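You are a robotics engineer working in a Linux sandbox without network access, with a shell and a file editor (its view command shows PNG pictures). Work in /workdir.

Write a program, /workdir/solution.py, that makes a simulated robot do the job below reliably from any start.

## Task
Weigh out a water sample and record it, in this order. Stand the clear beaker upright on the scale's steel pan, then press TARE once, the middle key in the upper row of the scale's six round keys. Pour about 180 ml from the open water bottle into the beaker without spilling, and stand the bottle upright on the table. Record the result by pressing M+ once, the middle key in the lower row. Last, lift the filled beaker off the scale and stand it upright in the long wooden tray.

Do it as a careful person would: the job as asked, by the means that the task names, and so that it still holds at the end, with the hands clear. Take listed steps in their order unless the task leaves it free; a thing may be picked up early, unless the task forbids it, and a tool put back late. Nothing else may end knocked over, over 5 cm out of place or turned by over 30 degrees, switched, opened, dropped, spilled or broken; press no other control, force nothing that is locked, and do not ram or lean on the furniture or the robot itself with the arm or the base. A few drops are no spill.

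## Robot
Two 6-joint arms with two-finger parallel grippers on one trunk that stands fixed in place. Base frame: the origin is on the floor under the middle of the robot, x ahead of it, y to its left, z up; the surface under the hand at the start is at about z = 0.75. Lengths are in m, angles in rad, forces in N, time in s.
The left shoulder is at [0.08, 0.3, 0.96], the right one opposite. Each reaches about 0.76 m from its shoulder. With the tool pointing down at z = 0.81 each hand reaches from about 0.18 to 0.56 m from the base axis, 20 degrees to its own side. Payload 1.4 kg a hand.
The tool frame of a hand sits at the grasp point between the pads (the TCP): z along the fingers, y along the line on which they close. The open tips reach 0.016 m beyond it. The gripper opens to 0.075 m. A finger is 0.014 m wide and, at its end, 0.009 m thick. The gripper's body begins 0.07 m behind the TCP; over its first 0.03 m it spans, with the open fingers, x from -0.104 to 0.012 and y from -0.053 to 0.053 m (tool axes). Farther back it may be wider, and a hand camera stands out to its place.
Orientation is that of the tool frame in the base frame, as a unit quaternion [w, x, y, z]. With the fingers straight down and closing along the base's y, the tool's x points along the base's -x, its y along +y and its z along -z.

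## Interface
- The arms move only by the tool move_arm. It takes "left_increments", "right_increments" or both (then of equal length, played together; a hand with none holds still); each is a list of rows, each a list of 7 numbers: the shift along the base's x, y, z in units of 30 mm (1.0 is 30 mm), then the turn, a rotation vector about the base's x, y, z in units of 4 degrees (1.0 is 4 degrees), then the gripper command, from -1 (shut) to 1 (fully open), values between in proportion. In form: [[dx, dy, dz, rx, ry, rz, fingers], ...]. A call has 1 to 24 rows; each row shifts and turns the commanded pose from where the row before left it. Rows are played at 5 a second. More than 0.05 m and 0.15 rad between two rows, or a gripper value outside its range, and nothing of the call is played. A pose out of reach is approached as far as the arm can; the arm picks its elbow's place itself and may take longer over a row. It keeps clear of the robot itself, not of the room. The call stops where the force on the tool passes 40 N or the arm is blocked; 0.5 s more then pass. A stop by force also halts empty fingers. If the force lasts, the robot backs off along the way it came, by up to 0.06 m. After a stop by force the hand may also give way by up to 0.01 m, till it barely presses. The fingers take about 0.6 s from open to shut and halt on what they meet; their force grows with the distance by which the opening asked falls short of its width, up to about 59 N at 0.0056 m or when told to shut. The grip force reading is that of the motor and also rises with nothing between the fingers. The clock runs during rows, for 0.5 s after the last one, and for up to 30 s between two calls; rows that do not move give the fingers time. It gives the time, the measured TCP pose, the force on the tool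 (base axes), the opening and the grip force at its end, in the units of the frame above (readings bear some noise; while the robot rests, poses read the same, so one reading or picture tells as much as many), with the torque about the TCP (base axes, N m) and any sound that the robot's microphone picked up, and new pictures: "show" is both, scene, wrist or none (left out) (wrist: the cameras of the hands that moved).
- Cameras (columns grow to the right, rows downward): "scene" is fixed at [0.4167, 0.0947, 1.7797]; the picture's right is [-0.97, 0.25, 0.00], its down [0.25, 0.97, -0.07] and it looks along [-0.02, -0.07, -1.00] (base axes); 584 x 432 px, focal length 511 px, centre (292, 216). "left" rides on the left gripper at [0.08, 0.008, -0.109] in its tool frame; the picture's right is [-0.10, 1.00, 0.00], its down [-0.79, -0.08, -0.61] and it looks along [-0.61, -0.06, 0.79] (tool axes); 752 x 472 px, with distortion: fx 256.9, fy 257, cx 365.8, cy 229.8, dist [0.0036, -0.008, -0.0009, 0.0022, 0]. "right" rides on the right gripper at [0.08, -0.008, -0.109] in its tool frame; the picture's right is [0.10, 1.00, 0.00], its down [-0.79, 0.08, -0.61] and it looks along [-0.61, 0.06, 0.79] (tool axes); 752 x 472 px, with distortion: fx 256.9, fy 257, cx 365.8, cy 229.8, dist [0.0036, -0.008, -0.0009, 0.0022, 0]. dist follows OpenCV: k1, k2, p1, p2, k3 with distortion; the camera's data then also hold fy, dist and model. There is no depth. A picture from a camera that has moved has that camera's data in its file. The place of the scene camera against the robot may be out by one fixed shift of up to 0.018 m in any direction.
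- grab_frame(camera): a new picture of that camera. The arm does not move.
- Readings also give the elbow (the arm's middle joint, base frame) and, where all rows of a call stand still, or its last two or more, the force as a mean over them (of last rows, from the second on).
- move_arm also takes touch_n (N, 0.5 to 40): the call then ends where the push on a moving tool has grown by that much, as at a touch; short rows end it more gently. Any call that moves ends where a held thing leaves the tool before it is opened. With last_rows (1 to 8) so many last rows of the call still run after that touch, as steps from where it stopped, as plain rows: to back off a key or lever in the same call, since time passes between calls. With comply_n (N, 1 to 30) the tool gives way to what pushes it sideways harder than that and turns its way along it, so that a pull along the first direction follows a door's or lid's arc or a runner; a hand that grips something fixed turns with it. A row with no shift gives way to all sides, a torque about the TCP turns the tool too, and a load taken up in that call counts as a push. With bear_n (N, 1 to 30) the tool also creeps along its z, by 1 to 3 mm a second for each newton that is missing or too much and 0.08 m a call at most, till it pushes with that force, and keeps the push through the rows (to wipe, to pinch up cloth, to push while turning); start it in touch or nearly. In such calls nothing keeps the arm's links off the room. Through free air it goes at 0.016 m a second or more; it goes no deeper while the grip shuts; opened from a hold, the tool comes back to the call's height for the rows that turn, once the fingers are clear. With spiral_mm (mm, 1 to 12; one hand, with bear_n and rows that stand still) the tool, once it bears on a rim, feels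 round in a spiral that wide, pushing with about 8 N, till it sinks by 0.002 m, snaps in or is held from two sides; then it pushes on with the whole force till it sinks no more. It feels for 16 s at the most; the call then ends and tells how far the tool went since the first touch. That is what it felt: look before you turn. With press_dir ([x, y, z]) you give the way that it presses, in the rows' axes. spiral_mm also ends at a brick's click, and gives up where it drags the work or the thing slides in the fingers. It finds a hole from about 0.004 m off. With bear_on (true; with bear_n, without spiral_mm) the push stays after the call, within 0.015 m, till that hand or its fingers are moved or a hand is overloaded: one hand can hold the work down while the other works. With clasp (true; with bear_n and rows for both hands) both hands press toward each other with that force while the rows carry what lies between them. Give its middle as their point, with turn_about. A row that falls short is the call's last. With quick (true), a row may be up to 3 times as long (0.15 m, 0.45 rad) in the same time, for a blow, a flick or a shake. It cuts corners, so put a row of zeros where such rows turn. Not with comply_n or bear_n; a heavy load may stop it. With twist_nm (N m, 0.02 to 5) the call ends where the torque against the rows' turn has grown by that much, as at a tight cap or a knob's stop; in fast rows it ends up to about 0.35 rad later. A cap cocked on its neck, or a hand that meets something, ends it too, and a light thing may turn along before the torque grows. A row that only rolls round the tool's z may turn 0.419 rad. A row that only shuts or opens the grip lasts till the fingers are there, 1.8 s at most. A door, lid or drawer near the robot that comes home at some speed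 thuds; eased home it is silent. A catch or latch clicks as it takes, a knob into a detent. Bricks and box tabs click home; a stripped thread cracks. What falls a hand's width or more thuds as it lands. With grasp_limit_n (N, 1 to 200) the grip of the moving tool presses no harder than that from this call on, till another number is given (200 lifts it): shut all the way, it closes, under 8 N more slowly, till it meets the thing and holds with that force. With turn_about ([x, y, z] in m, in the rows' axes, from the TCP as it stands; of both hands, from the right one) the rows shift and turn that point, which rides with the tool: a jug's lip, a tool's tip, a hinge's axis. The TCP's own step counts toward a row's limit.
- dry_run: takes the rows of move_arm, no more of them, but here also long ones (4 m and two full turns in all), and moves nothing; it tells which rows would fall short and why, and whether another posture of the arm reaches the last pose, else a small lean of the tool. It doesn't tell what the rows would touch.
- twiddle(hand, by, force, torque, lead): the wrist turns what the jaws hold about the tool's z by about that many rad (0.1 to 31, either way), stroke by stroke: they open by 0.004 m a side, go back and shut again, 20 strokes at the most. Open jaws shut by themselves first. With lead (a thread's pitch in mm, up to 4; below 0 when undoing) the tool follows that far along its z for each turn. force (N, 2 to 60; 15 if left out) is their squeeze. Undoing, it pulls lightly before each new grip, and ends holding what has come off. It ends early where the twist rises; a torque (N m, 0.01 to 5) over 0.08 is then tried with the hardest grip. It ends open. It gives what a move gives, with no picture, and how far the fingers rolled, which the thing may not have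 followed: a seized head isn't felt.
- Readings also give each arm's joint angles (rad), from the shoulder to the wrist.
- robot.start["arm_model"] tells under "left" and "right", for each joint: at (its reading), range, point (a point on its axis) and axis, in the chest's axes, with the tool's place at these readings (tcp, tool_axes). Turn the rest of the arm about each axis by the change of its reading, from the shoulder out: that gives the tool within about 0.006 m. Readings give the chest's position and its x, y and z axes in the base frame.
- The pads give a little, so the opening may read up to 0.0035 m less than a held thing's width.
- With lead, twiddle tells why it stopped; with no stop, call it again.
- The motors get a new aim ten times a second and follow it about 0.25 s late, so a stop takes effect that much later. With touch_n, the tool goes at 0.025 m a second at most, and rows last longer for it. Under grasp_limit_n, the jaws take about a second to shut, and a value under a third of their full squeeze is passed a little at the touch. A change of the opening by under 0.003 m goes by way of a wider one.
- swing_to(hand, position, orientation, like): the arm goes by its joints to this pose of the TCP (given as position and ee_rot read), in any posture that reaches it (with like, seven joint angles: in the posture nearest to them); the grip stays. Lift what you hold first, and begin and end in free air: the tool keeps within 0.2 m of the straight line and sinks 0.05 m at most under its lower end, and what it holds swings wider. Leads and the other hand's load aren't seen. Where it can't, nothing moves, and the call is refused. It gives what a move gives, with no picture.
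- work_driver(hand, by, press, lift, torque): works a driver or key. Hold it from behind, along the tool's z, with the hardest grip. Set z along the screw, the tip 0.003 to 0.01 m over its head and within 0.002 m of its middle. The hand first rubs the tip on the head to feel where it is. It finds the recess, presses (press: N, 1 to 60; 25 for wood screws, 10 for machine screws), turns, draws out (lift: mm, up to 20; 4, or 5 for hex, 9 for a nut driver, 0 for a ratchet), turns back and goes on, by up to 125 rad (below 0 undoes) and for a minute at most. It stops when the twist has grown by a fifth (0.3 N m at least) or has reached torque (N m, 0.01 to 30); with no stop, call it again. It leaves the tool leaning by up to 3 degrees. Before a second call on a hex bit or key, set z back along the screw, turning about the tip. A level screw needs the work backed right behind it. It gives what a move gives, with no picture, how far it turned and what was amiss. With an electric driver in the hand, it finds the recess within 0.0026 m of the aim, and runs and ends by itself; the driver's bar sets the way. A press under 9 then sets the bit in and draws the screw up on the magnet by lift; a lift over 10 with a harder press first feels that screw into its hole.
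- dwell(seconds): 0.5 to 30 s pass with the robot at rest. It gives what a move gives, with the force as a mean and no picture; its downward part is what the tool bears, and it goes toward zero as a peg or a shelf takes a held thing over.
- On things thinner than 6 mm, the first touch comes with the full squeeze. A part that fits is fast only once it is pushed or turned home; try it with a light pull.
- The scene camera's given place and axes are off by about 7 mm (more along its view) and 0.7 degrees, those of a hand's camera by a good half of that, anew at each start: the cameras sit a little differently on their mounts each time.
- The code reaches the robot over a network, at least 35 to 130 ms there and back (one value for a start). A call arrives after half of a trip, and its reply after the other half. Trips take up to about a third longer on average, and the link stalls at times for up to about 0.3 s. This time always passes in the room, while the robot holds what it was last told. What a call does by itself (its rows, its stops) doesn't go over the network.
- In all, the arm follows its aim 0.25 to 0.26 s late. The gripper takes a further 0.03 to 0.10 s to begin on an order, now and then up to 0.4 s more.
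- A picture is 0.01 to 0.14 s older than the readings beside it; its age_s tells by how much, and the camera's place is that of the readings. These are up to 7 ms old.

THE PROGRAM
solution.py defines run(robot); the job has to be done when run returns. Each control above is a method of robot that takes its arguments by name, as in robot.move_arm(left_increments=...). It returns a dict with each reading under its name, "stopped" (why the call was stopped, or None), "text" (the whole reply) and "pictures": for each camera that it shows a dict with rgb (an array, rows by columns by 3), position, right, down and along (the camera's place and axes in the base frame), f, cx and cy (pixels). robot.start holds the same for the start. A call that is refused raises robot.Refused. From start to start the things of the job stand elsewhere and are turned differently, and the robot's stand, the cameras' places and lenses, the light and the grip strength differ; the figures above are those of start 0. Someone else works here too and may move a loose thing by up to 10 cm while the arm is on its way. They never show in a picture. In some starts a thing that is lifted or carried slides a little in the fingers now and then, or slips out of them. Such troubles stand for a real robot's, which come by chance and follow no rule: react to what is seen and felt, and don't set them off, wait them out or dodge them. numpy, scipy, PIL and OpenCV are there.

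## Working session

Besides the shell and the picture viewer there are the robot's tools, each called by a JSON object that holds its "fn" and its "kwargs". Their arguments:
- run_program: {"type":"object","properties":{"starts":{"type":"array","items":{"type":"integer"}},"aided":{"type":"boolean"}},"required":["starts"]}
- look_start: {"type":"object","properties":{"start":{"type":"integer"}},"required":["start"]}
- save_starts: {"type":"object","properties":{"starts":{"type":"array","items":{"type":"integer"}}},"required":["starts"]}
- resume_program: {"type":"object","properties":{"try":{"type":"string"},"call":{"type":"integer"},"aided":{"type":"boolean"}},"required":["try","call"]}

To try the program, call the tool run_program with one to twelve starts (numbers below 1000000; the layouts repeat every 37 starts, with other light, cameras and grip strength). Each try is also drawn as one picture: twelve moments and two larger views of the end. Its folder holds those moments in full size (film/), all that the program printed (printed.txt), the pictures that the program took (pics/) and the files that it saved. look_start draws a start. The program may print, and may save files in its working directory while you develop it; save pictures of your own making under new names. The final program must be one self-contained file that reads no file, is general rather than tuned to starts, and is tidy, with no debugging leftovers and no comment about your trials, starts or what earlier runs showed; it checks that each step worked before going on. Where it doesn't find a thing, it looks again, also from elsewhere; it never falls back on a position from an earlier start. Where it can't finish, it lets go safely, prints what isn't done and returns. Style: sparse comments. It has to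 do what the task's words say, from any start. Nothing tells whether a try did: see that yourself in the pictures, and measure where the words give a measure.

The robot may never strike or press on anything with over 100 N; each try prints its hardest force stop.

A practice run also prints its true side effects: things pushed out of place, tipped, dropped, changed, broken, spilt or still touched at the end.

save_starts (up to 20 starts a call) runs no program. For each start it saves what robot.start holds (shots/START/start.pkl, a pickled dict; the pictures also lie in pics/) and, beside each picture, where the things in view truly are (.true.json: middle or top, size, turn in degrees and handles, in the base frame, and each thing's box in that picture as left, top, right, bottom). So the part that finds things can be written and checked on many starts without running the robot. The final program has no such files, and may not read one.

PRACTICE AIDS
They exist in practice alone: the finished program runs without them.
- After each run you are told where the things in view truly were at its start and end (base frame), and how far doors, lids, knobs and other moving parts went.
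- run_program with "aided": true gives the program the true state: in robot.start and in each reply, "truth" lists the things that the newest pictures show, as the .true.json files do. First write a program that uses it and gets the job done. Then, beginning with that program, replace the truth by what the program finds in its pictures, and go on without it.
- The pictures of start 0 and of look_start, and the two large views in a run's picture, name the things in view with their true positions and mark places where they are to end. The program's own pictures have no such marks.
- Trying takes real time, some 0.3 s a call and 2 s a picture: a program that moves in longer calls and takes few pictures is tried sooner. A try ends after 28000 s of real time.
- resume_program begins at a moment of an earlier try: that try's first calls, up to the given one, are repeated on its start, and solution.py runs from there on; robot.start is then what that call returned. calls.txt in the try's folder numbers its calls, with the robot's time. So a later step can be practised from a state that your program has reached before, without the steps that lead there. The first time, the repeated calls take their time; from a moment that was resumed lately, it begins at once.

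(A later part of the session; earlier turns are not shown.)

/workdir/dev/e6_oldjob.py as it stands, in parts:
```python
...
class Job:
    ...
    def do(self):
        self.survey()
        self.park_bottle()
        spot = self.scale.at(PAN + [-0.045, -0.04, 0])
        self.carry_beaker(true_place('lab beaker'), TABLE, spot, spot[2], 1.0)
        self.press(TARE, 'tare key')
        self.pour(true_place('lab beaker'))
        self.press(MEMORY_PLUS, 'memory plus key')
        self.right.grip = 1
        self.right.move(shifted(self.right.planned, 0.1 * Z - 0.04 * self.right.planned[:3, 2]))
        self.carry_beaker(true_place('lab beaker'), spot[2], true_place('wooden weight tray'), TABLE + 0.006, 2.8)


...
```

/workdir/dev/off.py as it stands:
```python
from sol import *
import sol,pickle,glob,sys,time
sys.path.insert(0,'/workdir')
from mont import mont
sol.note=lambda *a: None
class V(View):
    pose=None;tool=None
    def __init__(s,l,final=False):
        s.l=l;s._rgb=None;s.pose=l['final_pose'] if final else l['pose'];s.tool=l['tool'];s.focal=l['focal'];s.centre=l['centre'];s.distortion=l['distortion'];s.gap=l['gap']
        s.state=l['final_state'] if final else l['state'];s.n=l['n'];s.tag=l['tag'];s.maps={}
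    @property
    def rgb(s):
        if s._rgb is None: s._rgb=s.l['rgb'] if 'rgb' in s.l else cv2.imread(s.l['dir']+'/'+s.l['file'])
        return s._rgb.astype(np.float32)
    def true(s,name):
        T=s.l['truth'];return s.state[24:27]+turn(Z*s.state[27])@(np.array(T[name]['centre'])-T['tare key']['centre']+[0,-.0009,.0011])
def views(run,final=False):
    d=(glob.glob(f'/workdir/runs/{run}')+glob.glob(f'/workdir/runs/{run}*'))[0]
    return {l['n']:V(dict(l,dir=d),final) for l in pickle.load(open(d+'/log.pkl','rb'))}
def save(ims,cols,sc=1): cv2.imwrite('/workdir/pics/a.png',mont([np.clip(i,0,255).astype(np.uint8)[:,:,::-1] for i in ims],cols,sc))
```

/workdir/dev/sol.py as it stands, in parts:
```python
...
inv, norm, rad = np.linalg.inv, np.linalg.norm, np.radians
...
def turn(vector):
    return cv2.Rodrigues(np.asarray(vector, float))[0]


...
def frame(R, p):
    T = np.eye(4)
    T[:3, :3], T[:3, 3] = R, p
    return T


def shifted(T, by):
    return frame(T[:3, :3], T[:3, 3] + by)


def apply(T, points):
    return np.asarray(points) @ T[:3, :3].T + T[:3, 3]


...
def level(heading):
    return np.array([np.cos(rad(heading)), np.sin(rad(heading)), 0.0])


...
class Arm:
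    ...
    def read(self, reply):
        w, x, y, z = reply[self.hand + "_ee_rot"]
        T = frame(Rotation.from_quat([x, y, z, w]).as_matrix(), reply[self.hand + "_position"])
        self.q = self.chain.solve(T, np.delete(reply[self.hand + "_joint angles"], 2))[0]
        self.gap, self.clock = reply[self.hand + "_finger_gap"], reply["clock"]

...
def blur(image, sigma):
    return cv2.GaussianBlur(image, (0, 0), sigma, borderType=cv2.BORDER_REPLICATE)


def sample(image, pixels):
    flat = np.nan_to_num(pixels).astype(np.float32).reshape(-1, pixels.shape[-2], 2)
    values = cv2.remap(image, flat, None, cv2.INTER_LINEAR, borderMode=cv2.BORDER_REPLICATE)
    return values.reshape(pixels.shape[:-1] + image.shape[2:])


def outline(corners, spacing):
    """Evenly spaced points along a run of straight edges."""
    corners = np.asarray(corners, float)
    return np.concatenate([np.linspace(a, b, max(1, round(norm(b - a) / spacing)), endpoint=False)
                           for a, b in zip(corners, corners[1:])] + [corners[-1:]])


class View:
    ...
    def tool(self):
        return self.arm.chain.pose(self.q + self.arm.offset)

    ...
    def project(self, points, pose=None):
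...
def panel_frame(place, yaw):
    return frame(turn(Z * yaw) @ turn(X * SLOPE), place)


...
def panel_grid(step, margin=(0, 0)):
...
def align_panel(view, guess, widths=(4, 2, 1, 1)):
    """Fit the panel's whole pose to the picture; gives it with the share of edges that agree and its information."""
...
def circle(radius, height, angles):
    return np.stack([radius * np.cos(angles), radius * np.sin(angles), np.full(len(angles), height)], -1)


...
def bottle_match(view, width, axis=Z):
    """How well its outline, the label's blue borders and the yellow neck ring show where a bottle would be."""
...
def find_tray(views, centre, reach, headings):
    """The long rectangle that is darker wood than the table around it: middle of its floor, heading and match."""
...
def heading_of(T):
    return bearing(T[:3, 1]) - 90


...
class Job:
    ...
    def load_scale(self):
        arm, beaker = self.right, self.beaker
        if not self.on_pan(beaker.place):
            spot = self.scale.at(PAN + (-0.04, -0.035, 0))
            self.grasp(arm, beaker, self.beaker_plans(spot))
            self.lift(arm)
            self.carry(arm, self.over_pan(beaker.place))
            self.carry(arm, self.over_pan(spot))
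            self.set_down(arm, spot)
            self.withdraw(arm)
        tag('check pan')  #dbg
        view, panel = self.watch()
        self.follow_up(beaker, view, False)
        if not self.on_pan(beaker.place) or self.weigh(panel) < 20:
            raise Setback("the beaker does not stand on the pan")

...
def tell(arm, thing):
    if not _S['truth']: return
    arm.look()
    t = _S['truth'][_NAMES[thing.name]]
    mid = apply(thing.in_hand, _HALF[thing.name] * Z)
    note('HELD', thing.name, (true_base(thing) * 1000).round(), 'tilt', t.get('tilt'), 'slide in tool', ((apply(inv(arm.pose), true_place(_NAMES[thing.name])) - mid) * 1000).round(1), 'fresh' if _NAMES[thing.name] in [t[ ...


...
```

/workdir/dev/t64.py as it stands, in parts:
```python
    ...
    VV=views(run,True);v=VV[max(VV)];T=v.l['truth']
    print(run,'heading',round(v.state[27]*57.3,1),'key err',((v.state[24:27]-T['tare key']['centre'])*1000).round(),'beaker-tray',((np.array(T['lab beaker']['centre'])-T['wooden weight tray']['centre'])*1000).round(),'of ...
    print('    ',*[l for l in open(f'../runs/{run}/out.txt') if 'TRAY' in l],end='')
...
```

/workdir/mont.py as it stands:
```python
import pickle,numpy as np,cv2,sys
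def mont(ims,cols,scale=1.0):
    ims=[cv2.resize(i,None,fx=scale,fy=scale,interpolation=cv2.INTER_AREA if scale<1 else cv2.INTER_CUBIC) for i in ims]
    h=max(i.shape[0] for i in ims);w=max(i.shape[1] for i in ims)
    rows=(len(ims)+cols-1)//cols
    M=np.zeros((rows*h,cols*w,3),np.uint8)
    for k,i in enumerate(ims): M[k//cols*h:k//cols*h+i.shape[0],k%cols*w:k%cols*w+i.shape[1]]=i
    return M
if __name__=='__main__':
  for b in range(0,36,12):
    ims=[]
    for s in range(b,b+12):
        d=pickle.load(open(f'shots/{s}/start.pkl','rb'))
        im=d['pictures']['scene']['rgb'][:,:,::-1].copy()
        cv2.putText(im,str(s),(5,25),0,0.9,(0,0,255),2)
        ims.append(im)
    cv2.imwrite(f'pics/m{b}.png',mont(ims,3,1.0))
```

```bash
cd /workdir/dev; cat > t65.py <<'E'
from off import *
ims=[]
for run,ns in [('014_start1',(210,214)),('014_start9',(215,219))]:
    VV=views(run,True)
    for n in ns:
        v=VV[n];im=cv2.resize(v.rgb.astype(np.uint8),None,fx=2,fy=2,interpolation=cv2.INTER_CUBIC)
        for name,zs in (('wooden weight tray',(-.5,.5)),('steel scale pan',(.5,))):
            t=v.l['truth'][name];R=turn(Z*(v.state[27]+rad(t['yaw'])))
            for z in zs:
                P=outline([v.true(name)+R@(np.array([a,b,z])*t['size']) for a,b in((-.5,-.5),(.5,-.5),(.5,.5),(-.5,.5),(-.5,-.5))],.01)
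                for p in v.project(P): cv2.circle(im,tuple((p*2+.5).astype(int).tolist()),1,(0,255,0) if z>0 else (0,0,255),-1)
        im=im[::-1,::-1]
        ims.append(im[420:944,0:1100] if v.l['hand']=='right' else im[420:944,250:1350])
save(ims,2,.72)
E
python t65.py
```

```text
(no output)
```

View /workdir/pics/a.png

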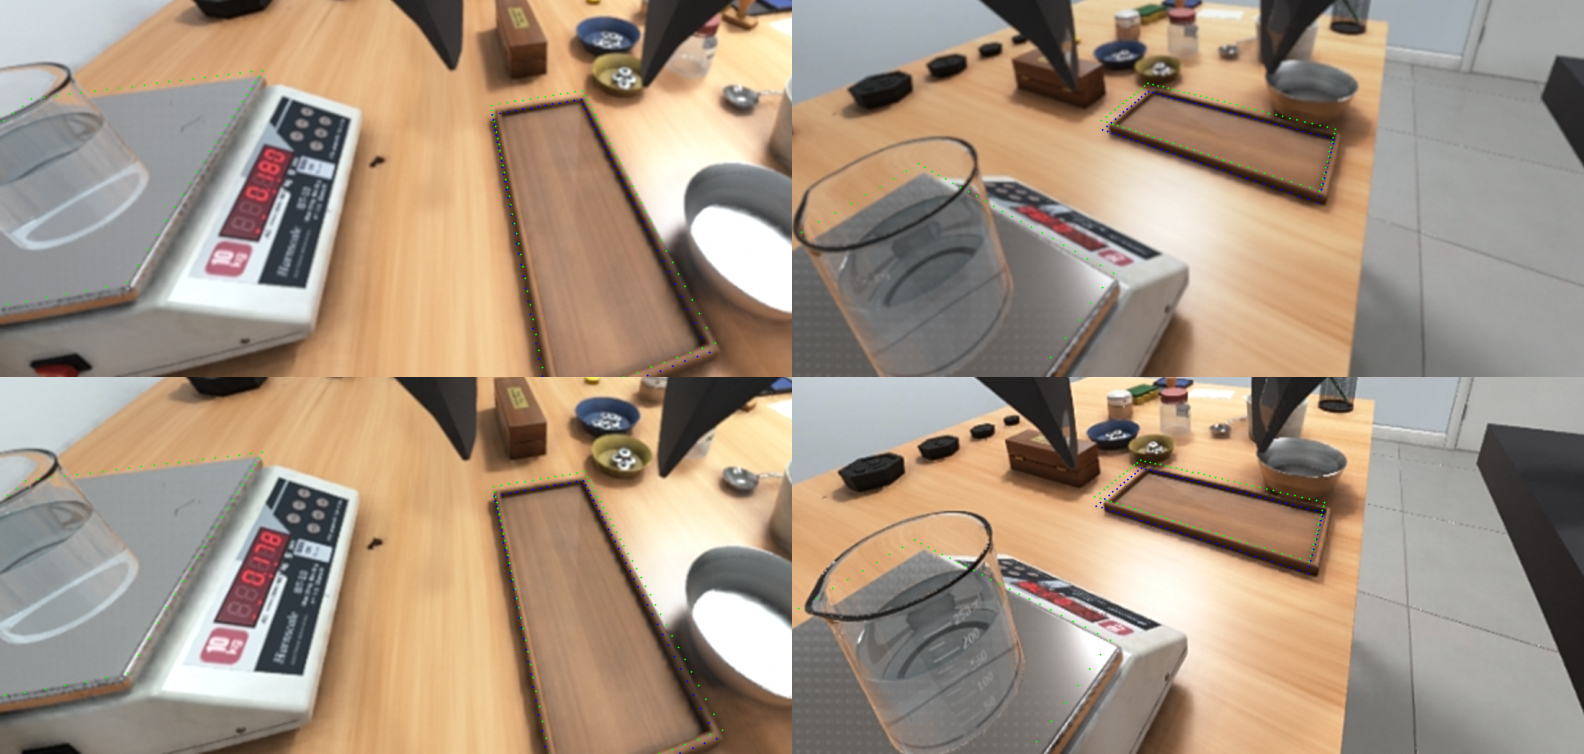

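```bash
cd /workdir/dev; cat > t66.py <<'E'
from off import *
for run in ['013_start0','013_start33','014_start1','014_start3','014_start4','014_start9','014_start15','014_start35']:
    VV=views(run,True)
    L=[v for v in VV.values() if v.tag=='tray']
    v=L[0];t=v.true('wooden weight tray');y=int(v.l['truth']['wooden weight tray']['yaw'])
    for S in (L[:2],L):
        o=[]
        for dz in (0.004,0,-.004,-.008,-.012,-.016):
            p,h,m=find_tray(S,t+[0,0,-.002+dz],(.021,.021),range(y-3,y+4))
            o.append(f"{((p-t)[:2]*1000).round().astype(int)} {m:.3f}")
        print(run,len(S),' | '.join(o))
E
python t66.py
```

```text
013_start0 2 [-12   6] 0.430 | [-9  6] 0.465 | [-6  6] 0.473 | [-3  3] 0.462 | [0 3] 0.422 | [12  3] 0.356
013_start0 3 [-12   6] 0.549 | [-12   3] 0.539 | [-9  0] 0.433 | [-3 -9] 0.356 | [  0 -15] 0.287 | [  3 -21] 0.263
013_start33 2 [-12   6] 0.679 | [-9  6] 0.715 | [-6  3] 0.738 | [-3  3] 0.741 | [0 0] 0.723 | [3 0] 0.687
013_start33 3 [-15   6] 0.669 | [-12   3] 0.703 | [-9  3] 0.710 | [-6 -3] 0.675 | [ 0 -6] 0.625 | [  3 -12] 0.559
014_start1 2 [-15   3] 0.452 | [-12   3] 0.498 | [-12   3] 0.506 | [-9  3] 0.469 | [-6  0] 0.406 | [9 0] 0.342
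014_start1 3 [-18   6] 0.424 | [-15   3] 0.485 | [-12   3] 0.550 | [-9  3] 0.556 | [-6  0] 0.499 | [ 0 -3] 0.357
014_start3 2 [-15   6] 0.423 | [-12   6] 0.474 | [-9  6] 0.500 | [-6  6] 0.492 | [-3  3] 0.455 | [3 3] 0.391
014_start3 3 [-18   9] 0.515 | [-15   6] 0.581 | [-12   3] 0.573 | [-6  0] 0.494 | [-3 -6] 0.367 | [  0 -15] 0.262
014_start4 2 [-15   6] 0.336 | [-12   6] 0.361 | [-6  6] 0.366 | [-3  6] 0.347 | [0 6] 0.315 | [3 3] 0.280
014_start4 3 [-15   9] 0.280 | [-12   9] 0.345 | [-9  9] 0.419 | [-6  6] 0.452 | [-3  3] 0.406 | [ 0 -3] 0.305
014_start9 2 [-15   6] 0.372 | [-12   6] 0.417 | [-9  6] 0.450 | [-6  3] 0.451 | [-3  3] 0.424 | [9 3] 0.358
014_start9 3 [-18   9] 0.356 | [-12   6] 0.417 | [-9  6] 0.481 | [-6  3] 0.497 | [-3  3] 0.460 | [ 3 -3] 0.327
014_start15 2 [-15   3] 0.453 | [-12   3] 0.468 | [-9  0] 0.455 | [-3  0] 0.426 | [6 0] 0.373 | [ 9 -3] 0.337
014_start15 3 [-15   3] 0.449 | [-12   3] 0.518 | [-9  3] 0.544 | [-6 -3] 0.508 | [-3 -6] 0.407 | [  3 -15] 0.261
014_start35 2 [-15   6] 0.460 | [-12   6] 0.493 | [-9  6] 0.495 | [-6  3] 0.480 | [-3  3] 0.432 | [9 3] 0.378
014_start35 3 [-15   6] 0.444 | [-15   6] 0.502 | [-12   6] 0.522 | [-9  3] 0.500 | [-3  0] 0.385 | [ 0 -9] 0.264
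```

```bash
cd /workdir; for d in runs/01[34]*; do echo $d; grep -h "\] tip \|\] clicks" $d/out.txt | sed 's/^\[[0-9]* [0-9]*s\] //; s/tip //; s/  */ /g; s/\[ /[/; s/{}//; s/memory plus key/M/; s/tare key/T/; s/clicks/c/' | python3 -c "
import sys,re
print(' '.join(re.sub(r'-?\d+\.\d+',lambda m: '%.0f'%float(m[0]) if abs(float(m[0]))>0.01 else m[0],l.strip()).replace('[','(').replace(']',')') for l in sys.stdin))"; done; grep -n -A14 "== press" runs/014_start7/out.txt | head -24 | cut -c1-170
```

```text
runs/013_start0
(3 1 31) (0 1 15) (2 2 9)  c 0 (-1 -0 3) {'T': 0.0009} c 1 c 1 (0 1 32) (1 1 18) (2 1 10) (-0 0 9) (1 -1 6)  c 0 (-0 -2 3) {'M': 0.0009} c 1 c 1
runs/013_start33
(1 1 30) (-0 0 18 ) (-0 -0 9) (1 -2 5)  c 0 (1 -1 3 ) {'T': 0.0011} c 1 c 1 (-1 0 33) (0 1 17 ) (-0 0 11) (2 -2 5)  c 0 (2 0 3) {'M': 0.0011} c 1 c 1
runs/014_start1
(0 -5 30) (0 -0 16) (-0 -0.01 12) (0 1 6) {'T': 0.0001} c 0 (0 1 5 ) {'T': 0.0012} c 1 c 1 (-0 -0 30) (-0 1 17) (-0 -1 12) (0 1 6)  c 0 (0 0 5) {'M': 0.0012} c 1 c 1
runs/014_start15
(4 2 32) (-1 -3 7) (-1 2 9) (1 2 12) (3 4 10)  c 0 (2 3 5) {'T': 0.0012} c 1 c 1 (2 3 33 ) (0 0 14) (2 0 7 )  c 0 (2 0 5) {'M': 0.0012} c 1 c 1
runs/014_start2

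runs/014_start3
(4 0 30) (-2 -1 12) (1 2 14) (1 0 12) (3 0 5) {'T': 0.0003} c 0 (3 0 4. ) {'T': 0.0011} c 1 c 1 (1. 2 30 ) (0 1 18) (-0 -0 8) (2 0 6)  c 0 (1 1 4) {'M': 0.0008} c 1 c 1
runs/014_start35
(1 -2 29) (0 -0 16) (0 -1 11) (2 -3 5) {'T': 0.0001} c 0 (2 -3 4) {'T': 0.0012} c 1 c 1 (1 -0 30 ) (1 1 18) (1 1 11) (2 -1 5 )  c 0 (2 -1 4) {'M': 0.0012} c 1 c 1
runs/014_start4
(-0 -0 31) (1 1 16) (-1 -2 10) (1 3 10) (-0 -0 8) (3 2 8)  c 0 (-1 1 3) {'T': 0.0008} c 1 c 1 (-0 1 32) (0 1 18) (0 1 10) (1 0 5)  c 0 (1 -0 2) {'M': 0.0012} c 1 c 1
runs/014_start7
(-2 -2 31 ) (-0 2 18) (-0 -0 12) (-1 -4 4)  c 0 (-1 -4 4) {'T': 0.0001} c 0 c 0 (-1 0 32) (1 2 18 ) (-1 -0 9 ) (-0 -4 5) {'T': 0.0002} c 0 (-0 -4 4) {'T': 0.0006} c 1 c 1 (1 1 33) (0 0 16) (-0 -0 12) (2 -1 5) {'M': 0.0001} c 0
runs/014_start9
(-1 -3 28) (-1 -1 18 ) (0 -0 11) (1 0 6)  c 0 (-0 1 3) {'T': 0.0008} c 1 c 1 (-0 -1 31) (-0 0 17 ) (0 -0 12) (0 -2 4) {'M': 0.0001} c 0 (1 -2 3) {'M': 0.001} c 1 c 1
110:[90 157s] == press
111-[91 158s]    r 6 at [631 -10 895] err [-1.4 -0.8 -0.5] [-0.2  0.4 -0.1] gap 0.0 F [0.4, -0.8, 1.3]
112-[92 160s]    r 5 at [641  31 857] err [-0.4  0.1  1.8] [0.1 0.  0.2] gap 0.0 F [-6.2, -4.2, 0.3]
113-[93 160s] panel right 0.83 0.56 off [ 2.08  3.39  0.11  0.62 -0.33  0.09]
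114-[93 160s] tip [-2.28 -1.76 30.7 ] {}
115-[94 162s]    r 6 at [643  38 843] err [ 1.  -1.2  1. ] [-0. -0. -0.] gap 0.0 F [-7.1, -2.5, 0.5]
116-[95 163s]    r 2 at [644  40 846] err [ 1.7 -0.5  2. ] [-0.  -0.1 -0.1] gap 0.0 F [-2.9, -1.2, 1.5]
117-[96 164s]    r 2 at [643  41 846] err [1.5 0.3 2.7] [ 0.1 -0.2  0.2] gap 0.0 F [-6.1, -2.6, 1.6]
118-[97 164s] panel right 0.8 0.51 off [ 0.91  1.18 -0.08  0.82 -0.11  0.12]
119-[97 164s] tip [-0.07  1.67 18.03] {}
120-[98 166s]    r 4 at [646  45 844] err [ 4.4 -0.1  7.2] [ 0.3 -1.  -0.2] gap 0.0 F [-4.7, -2.3, 1.5]
121-[99 167s]    r 2 at [643  43 839] err [ 3.7 -0.   6.3] [ 0.3 -0.8 -0.1] gap 0.0 F [-4.4, -1.0, 1.4]
122-[100 167s] panel right 0.79 0.5 off [ 0.55  1.07  0.08  0.7  -0.02  0.09]
123-[100 167s] tip [-0.45 -0.27 11.89] {}
124-[101 170s]    r 7 at [642  46 832] err [ 2.4 -2.   5.3] [ 0.1 -0.3 -0.2] gap 0.0 F [-7.9, -5.3, 2.1]
--
135:[111 178s] == press
136-[112 180s]    r 6 at [634  -9 892] err [-0.2 -0.8 -0.7] [ 0.   0.2 -0. ] gap 0.0 F [-0.9, -1.9, 2.8]
137-[113 182s]    r 5 at [643  31 854] err [-0.1 -0.3  1.8] [-0.   0.1  0.2] gap 0.0 F [-6.2, -2.8, 1.5]
138-[114 182s] panel right 0.84 0.56 off [ 0.88  0.79 -0.29  0.66 -0.09  0.14]
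139-[114 182s] tip [-0.98  0.31 31.65] {}
140-[115 185s]    r 6 at [643  39 843] err [-0.2 -1.2  2.4] [-0.   0.2 -0.1] gap 0.0 F [-6.4, -4.5, 1.8]
141-[116 186s]    r 2 at [645  40 843] err [ 0.9 -0.3  2.3] [0.  0.2 0. ] gap 0.0 F [-6.6, -4.3, 1.3]
142-[117 186s]    r 2 at [645  41 844] err [1.7 0.5 3.6] [ 0.1 -0.3  0.1] gap 0.0 F [1.0, -0.6, 1.0]
```

```bash
cd /workdir/dev; grep -h "POUR\|poured" ../runs/014_start35/out.txt | cut -c1-62 | sed 's/  */ /g; s/POUR//' | awk '{printf "%s %s %s %s; ", $3,$5,$7,$9} END{print ""}'; for r in 013_start0 014_start3 014_start4 014_start9; do grep -h "POUR\|poured" ../runs/$r/out.txt | cut -c1-62 | sed 's/  */ /g; s/POUR//' | tail -22| awk '{if ($3=="poured") printf "=%s; ", $4; else printf "%s %s; ", $5,$7} END{print ""}'; done; cat > t67.py <<'E'
from off import *
VV=views('014_start4',True);ims=[]
ns=sorted(VV);a=[n for n in ns if VV[n].l['hand']=='right' and VV[n].tag in('check pan','press')]
for n in [a[0],115,a[-7],a[-2],a[-1]]:
    v=VV[n];T=align_panel(v,panel_frame(v.state[24:27],v.state[27]))[0]
    im=np.ascontiguousarray(sample(v.rgb,v.project(apply(T,panel_grid(.4)))))[:150];cv2.putText(im,str(n),(2,12),0,.5,(255,255,0),1);ims.append(im)
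save(ims,3,1)
E
python t67.py
```

```text
203.5 62 0 0.0; 204.5 63.5 0 0.0; 205.4 65.0 0 0.0; 206.5 66.5 0 0.0; 207.5 68.0 0 0.0; 208.4 69.5 0 0.0; 209.4 71.0 0 0.0; 210.4 72.5 0 0.0; 211.4 74.0 0 0.0; 212.4 75.5 0 0.0; 213.4 77.0 0 0.0; 214.4 78.5 0 0.0; 215.4 80.0 0 0.0; 216.4 81.5 9 9.0; 217.4 82.2 20 11.0; 218.5 82.9 31 10.0; 219.4 83.6 41 11.1; 220.4 84.3 53 12.0; 221.4 85.0 66 13.0; 222.4 85.6 78 12.0; 223.3 86.3 89 12.2; 224.3 87.0 105 16.0; 225.3 87.6 119 14.0; 226.2 88.1 131 13.3; 227.2 88.4 141 10.0; 228.2 88.7 153 12.0; 229.2 88.9 161 8.0; 230.1 89.0 169 8.9; poured   ; 234.2 86.0 173 0.0; 235.2 86.2 173 0.0; 236.2 86.4 173 0.0; 237.2 86.6 173 0.0; 238.2 86.8 173 0.0; 239.1 87.0 173 0.0; 240.1 87.2 173 0.0; 241.1 87.4 173 0.0; 242.1 87.6 173 0.0; 243.1 87.8 173 0.0; 244.0 88.0 174 1.1; 244.9 88.2 174 0.0; 247.9 88.4 177 1.0; 250.7 88.6 184 2.5; poured   ; 
72.5 0; 74.0 0; 75.5 0; 77.0 0; 78.5 0; 80.0 1; 81.5 10; 82.2 21; 82.9 33; 83.5 47; 84.2 59; 84.9 71; 85.5 84; 86.2 100; 86.8 115; 87.3 128; 87.6 139; 87.9 148; 88.1 160; 88.2 168; 88.3 175; =179; 
87.4 127; 87.8 139; 88.1 151; 88.3 159; 88.4 169; =174; 85.4 174; 85.6 174; 85.8 174; 86.0 174; 86.2 174; 86.4 174; 86.6 174; 86.8 174; 87.0 174; 87.2 174; 87.4 174; 87.6 174; 87.8 175; 88.0 176; 88.2 182; =184; 
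75.5 0; 77.0 0; 78.5 0; 80.0 0; 81.5 5; 82.2 15; 82.9 22; 83.7 31; 84.4 43; 85.0 55; 85.7 67; 86.4 81; 87.0 95; 87.7 106; 88.3 120; 88.7 133; 89.1 147; 89.2 155; 89.4 163; 89.5 169; 89.7 179; =184; 
74.0 0; 75.5 0; 77.0 0; 78.5 0; 80.0 0; 81.5 4; 82.3 15; 82.9 24; 83.6 35; 84.3 48; 85.0 60; 85.7 72; 86.3 84; 87.0 99; 87.6 113; 88.2 127; 88.5 139; 88.8 151; 89.0 160; 89.1 166; 89.2 174; =178; 
```

View /workdir/pics/a.png

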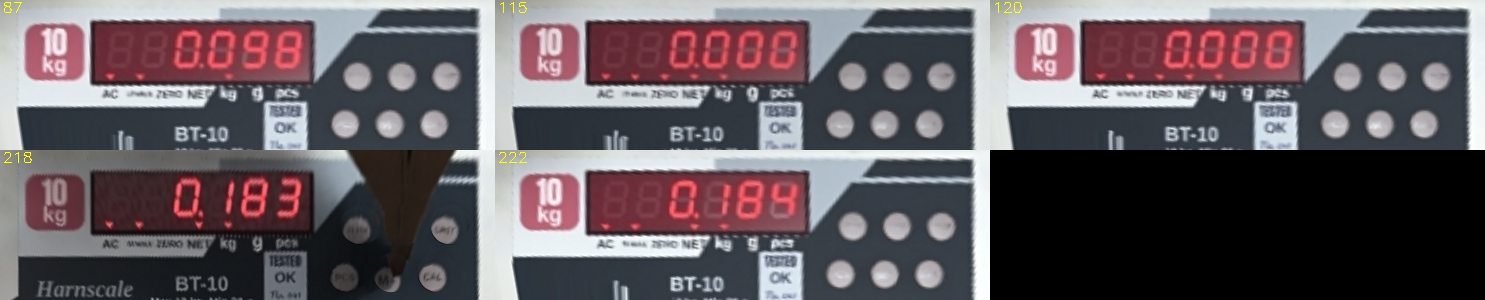

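```bash
cd /workdir; for r in 014_start7 014_start4 014_start3 014_start9; do echo $r; grep -h "HELD" runs/$r/out.txt | sed 's/  */ /g; s/\[ /[/g; s/HELD //; s/slide in tool //; s/ [0-9]*s\]/]/; s/fresh//; s/\. / /g; s/\.\]/]/g' | tr '\n' ';' ; echo; grep -h POUR runs/$r/out.txt | sed -n '1p;12p;22p' | cut -c1-110; done
```

```text
014_start7
[35] bottle [476 -67 750] tilt 0 [3.4 -0.8 4.2] ;[37] bottle [477 -69 771] tilt 0 [5.8 -1.6 3.9] ;[39] bottle [476 -68 882] tilt 1 [6.4 -1.7 3.3] ;[42] bottle [598 385 892] tilt 1 [5.2 -0.7 -4.6] ;[44] bottle [601 386 768] tilt 1 [4.7 0.7 -3.3] ;[47] bottle [602 386 751] tilt 0 [1.1 -0 -3.1] ;[56] bottle [602 387 751] tilt 0 [2.3 1.2 -4.8] ;[70] beaker [691 -155 750] tilt 0 [0.9 2.9 2.3] ;[72] beaker [690 -155 769] tilt 1 [2.2 3.4 1.8] ;[74] beaker [692 -155 883] tilt 1 [1.2 3.6 4.6] ;[76] beaker [541 148 889] tilt 4 [4.8 0.6 3.6] ;[78] beaker [540 148 873] tilt 3 [5.5 1.5 2.7] ;[81] beaker [544 151 859] tilt 4 [4.9 0.8 0.5] ;[137] bottle [605 389 766] tilt 1 [6 1.8 1.3] ;[139] bottle [604 387 884] tilt 0 [6.2 -0.1 -1 ] ;[142] bottle [521 251 868] tilt 44 [4.8 1 -0.6] ;[206] bottle [605 385 883] tilt 0 [5.1 -1.9 -1.4] ;[208] bottle [607 385 751] tilt 1 [11.5 -1.8 3.7] ;[211] bottle [614 387 746] tilt 2 [9 -1.8 3.1] ;
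[145 216s] POUR 215.6 tilt 62 grams 0 flow 0.0 61 [-1.2  3.8 -0.3] {}
[167 225s] POUR 224.9 tilt 78.5 grams 0 flow 0.0 77 [-1.2  4.2  1.7] {}
[187 234s] POUR 233.5 tilt 86.9 grams 105 flow 18.7 86 [-1.8  4.1  2.5] {}
014_start4
[33] bottle [371 -50 752] tilt 0 [4.2 5.2 0.3] ;[35] bottle [371 -51 775] tilt 1 [7.6 3.5 1.4] ;[37] bottle [368 -52 887] tilt 0 [7.2 1.2 0.8] ;[40] bottle [600 391 895] tilt 1 [1.9 -3 -0.1] ;[42] bottle [602 392 772] tilt 1 [1.1 -2.5 1.4] ;[45] bottle [602 392 752] tilt 1 [-2.6 -2.6 1 ] ;[55] bottle [604 391 752] tilt 0 [0 -1.3 -0.6] ;[70] beaker [722 -54 752] tilt 0 [-2.8 5.6 3.7] ;[72] beaker [718 -54 765] tilt 1 [-0.3 7.2 3.8] ;[74] beaker [721 -56 886] tilt 1 [-0 5.4 4 ] ;[76] beaker [536 155 886] tilt 1 [3.4 2 -0.2] ;[78] beaker [534 157 878] tilt 0 [2.7 2.9 -1.2] ;[81] beaker [534 158 859] tilt 0 [0.8 3.1 -0.9] ;[122] bottle [610 392 772] tilt 1 [4.7 0.4 4.6] ;[124] bottle [608 393 889] tilt 1 [4.4 0.2 3 ] ;[127] bottle [515 260 871] tilt 44 [3.6 1.4 1.4] ;[195] bottle [606 390 890] tilt 1 [2.9 -2.7 2.6] ;[197] bottle [609 392 767] tilt 1 [1.8 -2.2 5.8] ;[200] bottle [611 392 750] tilt 1 [-0.2 -1.7 5.4] ;[242] beaker [537 158 856] tilt 0 [0.1 1.9 -2 ] ;[244] beaker [537 158 873] tilt 1 [2.3 3.3 -0.1] ;[246] beaker [537 157 878] tilt 3 [9.3 3.1 1.8] ;[248] beaker [443 -180 887] tilt 2 [7.4 3.4 1.5] ;[252] beaker [442 -181 789] tilt 2 [5.7 2.7 -0 ] ;[255] beaker [441 -181 770] tilt 2 [4.6 2.8 -0.4] ;[258] beaker [446 -180 755] tilt 1 [2.3 1.6 -0.5] ;
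[130 201s] POUR 201.2 tilt 62 grams 0 flow 0.0 60 [1.1 4.1 0. ] {}
[152 211s] POUR 211.3 tilt 78.5 grams 0 flow 0.0 77 [1.7 3.9 1.2] {}
[172 221s] POUR 220.6 tilt 87.0 grams 95 flow 15.6 85 [1.6 3.8 2.2] {}
014_start3
[33] bottle [427 99 752] tilt 0 [-0.3 2.3 -1.9] ;[35] bottle [428 99 777] tilt 0 [1.5 0.9 -0.6] ;[37] bottle [428 99 891] tilt 0 [2.4 1.5 -0.7] ;[39] bottle [622 422 894] tilt 1 [0.5 -2.4 0 ] ;[41] bottle [623 425 772] tilt 1 [0.2 -1.3 0.1] ;[44] bottle [623 425 752] tilt 1 [-2.4 -1.8 -0.3] ;[53] bottle [624 424 752] tilt 0 [0.1 0.2 -4.2] ;[68] beaker [719 -45 752] tilt 0 [-1.5 5.1 3.3] ;[70] beaker [717 -45 767] tilt 1 [1.4 6.4 2.9] ;[72] beaker [719 -46 884] tilt 1 [1.7 5.2 4.3] ;[74] beaker [554 187 890] tilt 0 [3.5 0.9 0.8] ;[76] beaker [553 189 875] tilt 0 [4 1.3 1 ] ;[79] beaker [554 191 859] tilt 1 [1.8 1.4 1.4] ;[123] bottle [629 425 774] tilt 1 [3.2 1.1 -1 ] ;[125] bottle [628 424 890] tilt 0 [3.7 -1.2 -0.3] ;[128] bottle [529 293 873] tilt 44 [4.2 2.2 -2.6] ;[224] bottle [622 422 889] tilt 1 [2.4 -2 -0.6] ;[226] bottle [624 423 769] tilt 1 [1.5 -1.5 -0.5] ;[229] bottle [627 423 750] tilt 1 [-0.2 -2.3 0.5] ;[272] beaker [556 191 855] tilt 0 [0.4 1.9 1.3] ;[274] beaker [556 191 873] tilt 1 [2.9 2.1 2.2] ;[276] beaker [556 190 880] tilt 1 [2.6 2.4 1.7] ;[278] beaker [542 -140 892] tilt 1 [2.1 3.7 -0.4] ;[282] beaker [541 -141 795] tilt 1 [-0.9 3.2 -0.7] ;[285] beaker [541 -142 776] tilt 1 [-1.9 2.6 -0.5] ;[288] beaker [541 -142 755] tilt 0 [-4.5 2.7 -0.5] ;
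[131 208s] POUR 207.8 tilt 62 grams 0 flow 0.0 61 [-1.9  4.9  2.4] {}
[153 219s] POUR 218.8 tilt 78.5 grams 0 flow 0.0 78 [-2.2  3.8  4.1] {}
[173 229s] POUR 228.7 tilt 86.9 grams 113 flow 12.0 86 [-1.9  4.   5.1] {}
014_start9
[33] bottle [377 50 751] tilt 0 [2.7 5.3 -4.8] ;[35] bottle [377 49 777] tilt 0 [4.9 4.4 -4.1] ;[37] bottle [376 49 890] tilt 0 [5.5 3.3 -3.6] ;[40] bottle [562 391 893] tilt 1 [3.7 1.8 -3.9] ;[42] bottle [561 391 771] tilt 1 [2.6 1.8 -4.7] ;[45] bottle [563 392 751] tilt 1 [0.8 2.1 -4.3] ;[56] bottle [566 393 751] tilt 0 [3.3 4.1 -7.8] ;[69] beaker [528 -76 751] tilt 0 [-1.8 2.2 -0.2] ;[71] beaker [529 -77 773] tilt 0 [-0 2.3 0.6] ;[73] beaker [530 -76 889] tilt 0 [-0.9 2.7 1.5] ;[75] beaker [500 150 889] tilt 1 [3.4 1.1 0.4] ;[77] beaker [501 152 875] tilt 1 [3.4 1.8 1 ] ;[80] beaker [504 155 858] tilt 0 [3 2.2 -0.7] ;[115] bottle [572 395 774] tilt 1 [5.3 6.6 -4.3] ;[117] bottle [570 391 891] tilt 1 [5.5 4 -3.8] ;[120] bottle [478 263 874] tilt 44 [6.9 4.6 -1.7] ;[186] bottle [569 394 890] tilt 1 [3.9 2.4 -2.8] ;[188] bottle [567 393 765] tilt 1 [3.8 2.1 -1.8] ;[191] bottle [570 396 750] tilt 1 [2.2 2.5 -1.1] ;[233] beaker [509 158 856] tilt 0 [-1.5 0.9 -0.2] ;[235] beaker [509 157 876] tilt 1 [0.1 1.3 0.6] ;[237] beaker [509 156 888] tilt 1 [0.1 0.9 0.1] ;[239] beaker [499 -187 898] tilt 1 [-1.2 3.2 0.4] ;[243] beaker [495 -190 797] tilt 1 [-1.8 2.2 -1 ] ;[246] beaker [496 -190 778] tilt 1 [-2.5 1.9 -1.5] ;[249] beaker [494 -190 755] tilt 1 [-4.1 3.2 -1.5] ;
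[123 192s] POUR 192.4 tilt 62 grams 0 flow 0.0 60 [-1.7  8.   1.3] {}
[145 203s] POUR 203.1 tilt 78.5 grams 0 flow 0.0 77 [-1.4  6.5  2.3] {}
[165 212s] POUR 212.3 tilt 87.0 grams 99 flow 16.7 85 [-0.9  5.4  3.3] {}
```

```bash
cd /workdir/dev; ls ../runs/014_start7/pics | wc -l; cat > t68.py <<'E'
from off import *
import re
def fit(v,T,w=2):
    grip,side=v.tool[:3,3],v.tool[:3,1];best=(-1,)
    u,h=[a.ravel() for a in np.meshgrid(np.arange(-.012,.0121,.001),np.arange(-.024,.0121,.001))]
    prof=[]
    for lean in range(-10,11,2):
        R=turn(side*rad(lean));axis=R@T[:3,2];ahead=np.cross(side,axis)
        s0=np.concatenate([grip+R@(T[:3,3]-grip)+np.outer(u,ahead)+np.outer(h,axis)+d*side for d in (-.002,0,.002)])
        s=bottle_match(v,w,axis)(s0);i=s.argmax();prof.append(s[i])
        if s[i]>best[0]: best=(s[i],lean,u[i%len(u)],h[i%len(u)],i//len(u)-1)
    return best,np.array(prof)
ims=[]
for run in ['013_start0','014_start1','014_start3','014_start4','014_start9','014_start35']:
    VV=views(run);txt=open(f'../runs/{run}/out.txt').read()
    ns=[int(n) for n in re.findall(r'\[(\d+) \S+ HELD bottle',txt)][6:12]
    v=VV[ns[0]];t=v.true('water bottle')-.106*Z;side=v.tool[:3,1];t-=side*(side@(t-v.tool[:3,3]))
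    inh=inv(v.tool)@frame(np.eye(3),t);o=[]
    for n in ns:
        v=VV[n];b,p=fit(v,v.tool@inh);o.append(f'{n}: m{b[0]:.2f} lean {b[1]} u{b[2]*1000:.0f} h{b[3]*1000:.0f} s{b[4]}')
        if n==ns[3]: pp=p
        if run in('014_start4','014_start35') and n in ns[1:4]: ims.append(v.rgb[::-1,::-1])
    print(run,' | '.join(o),pp.round(2))
save(ims,3,.6)
E
python t68.py
```

```text
204
013_start0 54: m0.25 lean -4 u10 h5 s-1 | 109: m0.26 lean -4 u10 h5 s-1 | 111: m0.23 lean -4 u8 h4 s-1 | 114: m0.30 lean -6 u12 h7 s0 | 178: m0.29 lean -4 u10 h5 s0 | 180: m0.28 lean -4 u9 h5 s-1 [0.28 0.3  0.3  0.3  0.29 0.27 0.24 0.23 0.21 0.22 0.2 ]
014_start1 55: m0.24 lean -2 u3 h5 s0 | 112: m0.25 lean -8 u-4 h7 s0 | 114: m0.22 lean -6 u-1 h6 s0 | 117: m0.29 lean -6 u8 h9 s0 | 181: m0.29 lean -2 u4 h5 s0 | 183: m0.29 lean -2 u4 h5 s0 [0.27 0.28 0.29 0.28 0.28 0.25 0.24 0.23 0.23 0.23 0.22]
014_start3 53: m0.25 lean -6 u5 h5 s-1 | 123: m0.25 lean -4 u3 h3 s0 | 125: m0.23 lean -8 u11 h7 s-1 | 128: m0.30 lean -6 u7 h5 s0 | 224: m0.30 lean -2 u4 h2 s0 | 226: m0.30 lean -4 u4 h3 s0 [0.28 0.29 0.3  0.29 0.28 0.27 0.24 0.24 0.23 0.23 0.21]
014_start4 55: m0.27 lean -8 u-8 h4 s0 | 122: m0.27 lean -8 u-8 h4 s0 | 124: m0.27 lean -8 u-8 h4 s0 | 127: m0.29 lean -2 u3 h4 s0 | 195: m0.29 lean -2 u0 h2 s0 | 197: m0.29 lean -4 u0 h3 s-1 [0.27 0.27 0.28 0.29 0.29 0.27 0.25 0.25 0.25 0.25 0.25]
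014_start9 56: m0.25 lean -2 u8 h5 s-1 | 115: m0.24 lean -2 u8 h5 s-1 | 117: m0.23 lean -4 u3 h5 s0 | 120: m0.30 lean -4 u12 h8 s0 | 186: m0.29 lean -2 u8 h5 s-1 | 188: m0.28 lean -2 u8 h5 s-1 [0.27 0.29 0.29 0.3  0.3  0.28 0.26 0.23 0.22 0.21 0.2 ]
014_start35 56: m0.21 lean -2 u-1 h5 s0 | 116: m0.21 lean -2 u-1 h5 s0 | 118: m0.20 lean -8 u9 h-2 s0 | 121: m0.27 lean -6 u5 h5 s0 | 217: m0.29 lean -4 u1 h2 s0 | 219: m0.29 lean -4 u-1 h1 s0 [0.27 0.27 0.27 0.27 0.27 0.25 0.23 0.22 0.22 0.22 0.2 ]
```

View /workdir/pics/a.png

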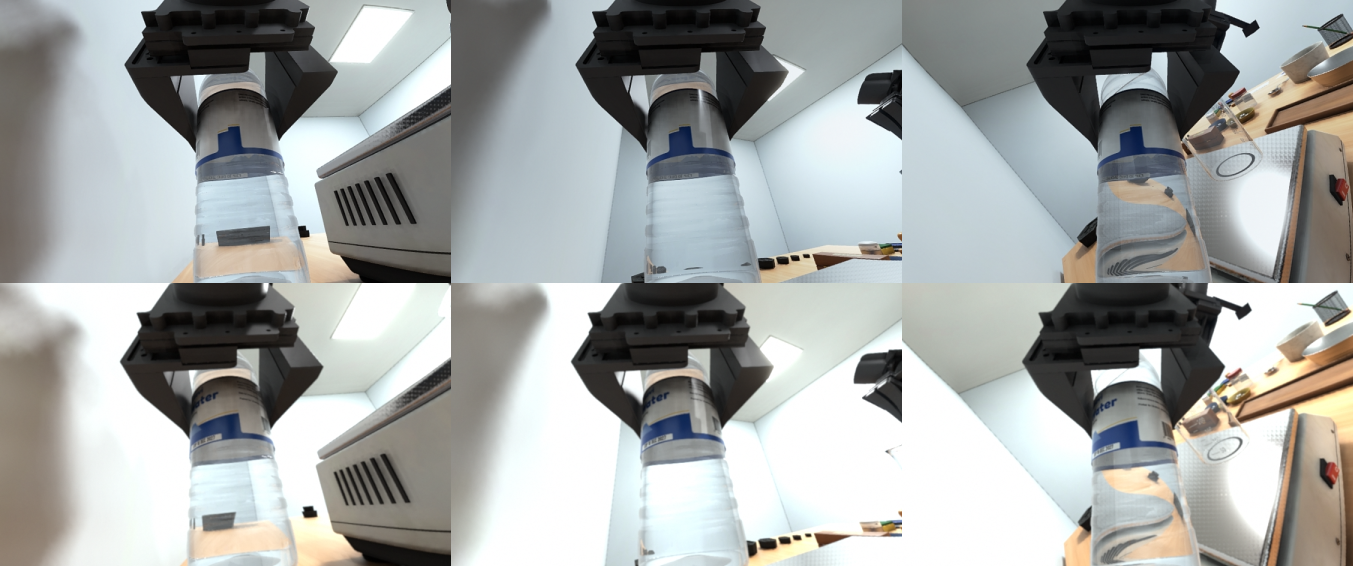

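```bash
cd /workdir/dev; ls ../runs/014_start7/pics | grep left.png | tr '\n' ' '; cat > t69.py <<'E'
from off import *
import re
def unwrap(v,T,low,high):
    pts=np.stack([circle(.032,h,rad(np.arange(-60,61,2))+np.pi) for h in np.arange(low,high,.001)])
    im=sample(np.log(v.rgb+20),v.project(apply(T,pts)))
    return blur(im,.7)-blur(im,4)
def fit(v,T,ref):
    grip,side=v.tool[:3,3],v.tool[:3,1];out=[]
    for lean in range(-10,11,1):
        for u in np.arange(-.008,.0081,.002):
            R=turn(side*rad(lean));A=frame(R,grip-R@grip)@T;A=shifted(A,u*A[:3,0])
            _,m,_,(x,y)=cv2.minMaxLoc(cv2.matchTemplate(unwrap(v,A,.026,.136),ref,cv2.TM_CCOEFF_NORMED))
            out.append((m,lean,u,y-30,x-3))
    return max(out)
def run_(name,L):
    v=L[0];T=frame(turn(Z*rad(heading_of(v.tool))),v.tool[:3,3]-.003*level(heading_of(v.tool))-.088*Z)
    inh=inv(v.tool)@T;ref=unwrap(v,T,.026,.136)[30:88,3:-3].copy();o=[]
    for v in L[1:]:
        t0=time.time();b=fit(v,v.tool@inh,ref);o.append(f'{v.n}: m{b[0]:.2f} lean {b[1]} u{b[2]*1000:.0f} h{b[3]} s{b[4]}')
    print(name,' | '.join(o),round(time.time()-t0,2))
for run in ['013_start0','014_start1','014_start3','014_start4','014_start9','014_start35']:
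    VV=views(run);txt=open(f'../runs/{run}/out.txt').read()
    ns=[int(n) for n in re.findall(r'\[(\d+) \S+ HELD bottle',txt)][6:12]
    run_(run,[VV[n] for n in ns])
base=VV[ns[0]];L=[]
for f in sorted(glob.glob('../runs/014_start7/pics/*left.png')):
    n=int(f.split('/')[-1][:3])
    if 56<=n<=212: L.append(V(dict(base.l,n=n,rgb=cv2.imread(f)[:,:,::-1])))
run_('7',L)
E
python t69.py
```

```text
000_left.png 020_left.png 022_left.png 025_left.png 027_left.png 030_left.png 032_left.png 035_left.png 037_left.png 041_left.png 043_left.png 045_left.png 048_left.png 052_left.png 054_left.png 058_left.png 063_left.png 067_left.png 069_left.png 161_left.png 163_left.png 166_left.png 233_left.png 235_left.png 239_left.png 245_left.png 013_start0 109: m0.98 lean 0 u0 h0 s0 | 111: m0.88 lean 0 u0 h0 s0 | 114: m0.95 lean 0 u0 h0 s0 | 178: m0.97 lean 0 u0 h0 s0 | 180: m0.97 lean 0 u0 h0 s0 3.09
014_start1 112: m0.95 lean 0 u0 h0 s0 | 114: m0.81 lean -1 u0 h0 s0 | 117: m0.92 lean -1 u0 h0 s0 | 181: m0.93 lean -1 u0 h0 s0 | 183: m0.95 lean 0 u0 h0 s0 2.51
014_start3 123: m0.97 lean -1 u0 h0 s0 | 125: m0.85 lean -1 u0 h0 s0 | 128: m0.93 lean -1 u0 h0 s0 | 224: m0.96 lean -1 u0 h0 s0 | 226: m0.96 lean -1 u0 h0 s0 2.29
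014_start4 122: m0.97 lean 0 u0 h0 s0 | 124: m0.82 lean 0 u0 h0 s0 | 127: m0.94 lean 0 u0 h0 s0 | 195: m0.94 lean -1 u0 h0 s0 | 197: m0.95 lean -1 u0 h0 s0 2.36
014_start9 115: m0.98 lean 0 u0 h0 s0 | 117: m0.87 lean -5 u6 h6 s-1 | 120: m0.91 lean 0 u0 h0 s0 | 186: m0.87 lean -5 u6 h6 s0 | 188: m0.87 lean -5 u6 h6 s0 2.44
014_start35 116: m0.98 lean 0 u0 h0 s0 | 118: m0.87 lean 0 u0 h0 s0 | 121: m0.92 lean -2 u2 h-3 s-3 | 217: m0.91 lean -2 u0 h-4 s-2 | 219: m0.92 lean 1 u-2 h-7 s-2 2.47
7 63: m0.25 lean 1 u8 h-30 s3 | 67: m0.45 lean 9 u6 h2 s-3 | 69: m0.91 lean 3 u2 h1 s1 | 161: m0.92 lean 3 u2 h1 s1 | 163: m0.88 lean 5 u0 h-2 s1 | 166: m0.95 lean 5 u0 h-2 s1 3.13
```

```bash
cd /workdir/dev; sed -i 's/for u in np.arange(-.008,.0081,.002)/for u in [0]/; s/if 56<=n<=212/if 69<=n<=240/' t69.py; python t69.py; grep -h "HELD bottle" ../runs/014_start35/out.txt | tail -7 | cut -c1-100
```

```text
013_start0 109: m0.98 lean 0 u0 h0 s0 | 111: m0.88 lean 0 u0 h0 s0 | 114: m0.95 lean 0 u0 h0 s0 | 178: m0.97 lean 0 u0 h0 s0 | 180: m0.97 lean 0 u0 h0 s0 0.46
014_start1 112: m0.95 lean 0 u0 h0 s0 | 114: m0.81 lean -1 u0 h0 s0 | 117: m0.92 lean -1 u0 h0 s0 | 181: m0.93 lean -1 u0 h0 s0 | 183: m0.95 lean 0 u0 h0 s0 0.29
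014_start3 123: m0.97 lean -1 u0 h0 s0 | 125: m0.85 lean -1 u0 h0 s0 | 128: m0.93 lean -1 u0 h0 s0 | 224: m0.96 lean -1 u0 h0 s0 | 226: m0.96 lean -1 u0 h0 s0 0.31
014_start4 122: m0.97 lean 0 u0 h0 s0 | 124: m0.82 lean 0 u0 h0 s0 | 127: m0.94 lean 0 u0 h0 s0 | 195: m0.94 lean -1 u0 h0 s0 | 197: m0.95 lean -1 u0 h0 s0 0.24
014_start9 115: m0.98 lean 0 u0 h0 s0 | 117: m0.84 lean 0 u0 h0 s-1 | 120: m0.91 lean 0 u0 h0 s0 | 186: m0.86 lean 0 u0 h0 s0 | 188: m0.86 lean 0 u0 h0 s0 0.23
014_start35 116: m0.98 lean 0 u0 h0 s0 | 118: m0.87 lean 0 u0 h0 s0 | 121: m0.92 lean 0 u0 h-5 s-3 | 217: m0.91 lean -2 u0 h-4 s-2 | 219: m0.92 lean -2 u0 h-4 s-2 0.3
7 161: m0.98 lean 0 u0 h0 s0 | 163: m0.86 lean 0 u0 h0 s0 | 166: m0.94 lean 0 u0 h0 s0 | 233: m0.94 lean 0 u0 h0 s0 | 235: m0.92 lean -1 u0 h-7 s1 | 239: m0.91 lean 0 u0 h-7 s1 0.4
[56 116s] HELD bottle [637. 377. 751.] tilt 0 slide in tool [ 3.3  2.4 -1.8] fresh
[116 193s] HELD bottle [633. 378. 773.] tilt 0 slide in tool [ 6.1  4.  -4. ] fresh
[118 195s] HELD bottle [634. 379. 889.] tilt 0 slide in tool [ 6.4  3.5 -5.7] fresh
[121 200s] HELD bottle [536. 240. 870.] tilt 44 slide in tool [ 9.8  3.5 -3. ] fresh
[217 267s] HELD bottle [624. 378. 883.] tilt 1 slide in tool [ 8.9  1.8 -3.1] fresh
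[219 272s] HELD bottle [623. 381. 760.] tilt 1 slide in tool [ 9.2  3.5 -3.5] fresh
[222 280s] HELD bottle [629. 382. 750.] tilt 2 slide in tool [ 7.5  3.4 -2.6] fresh
```

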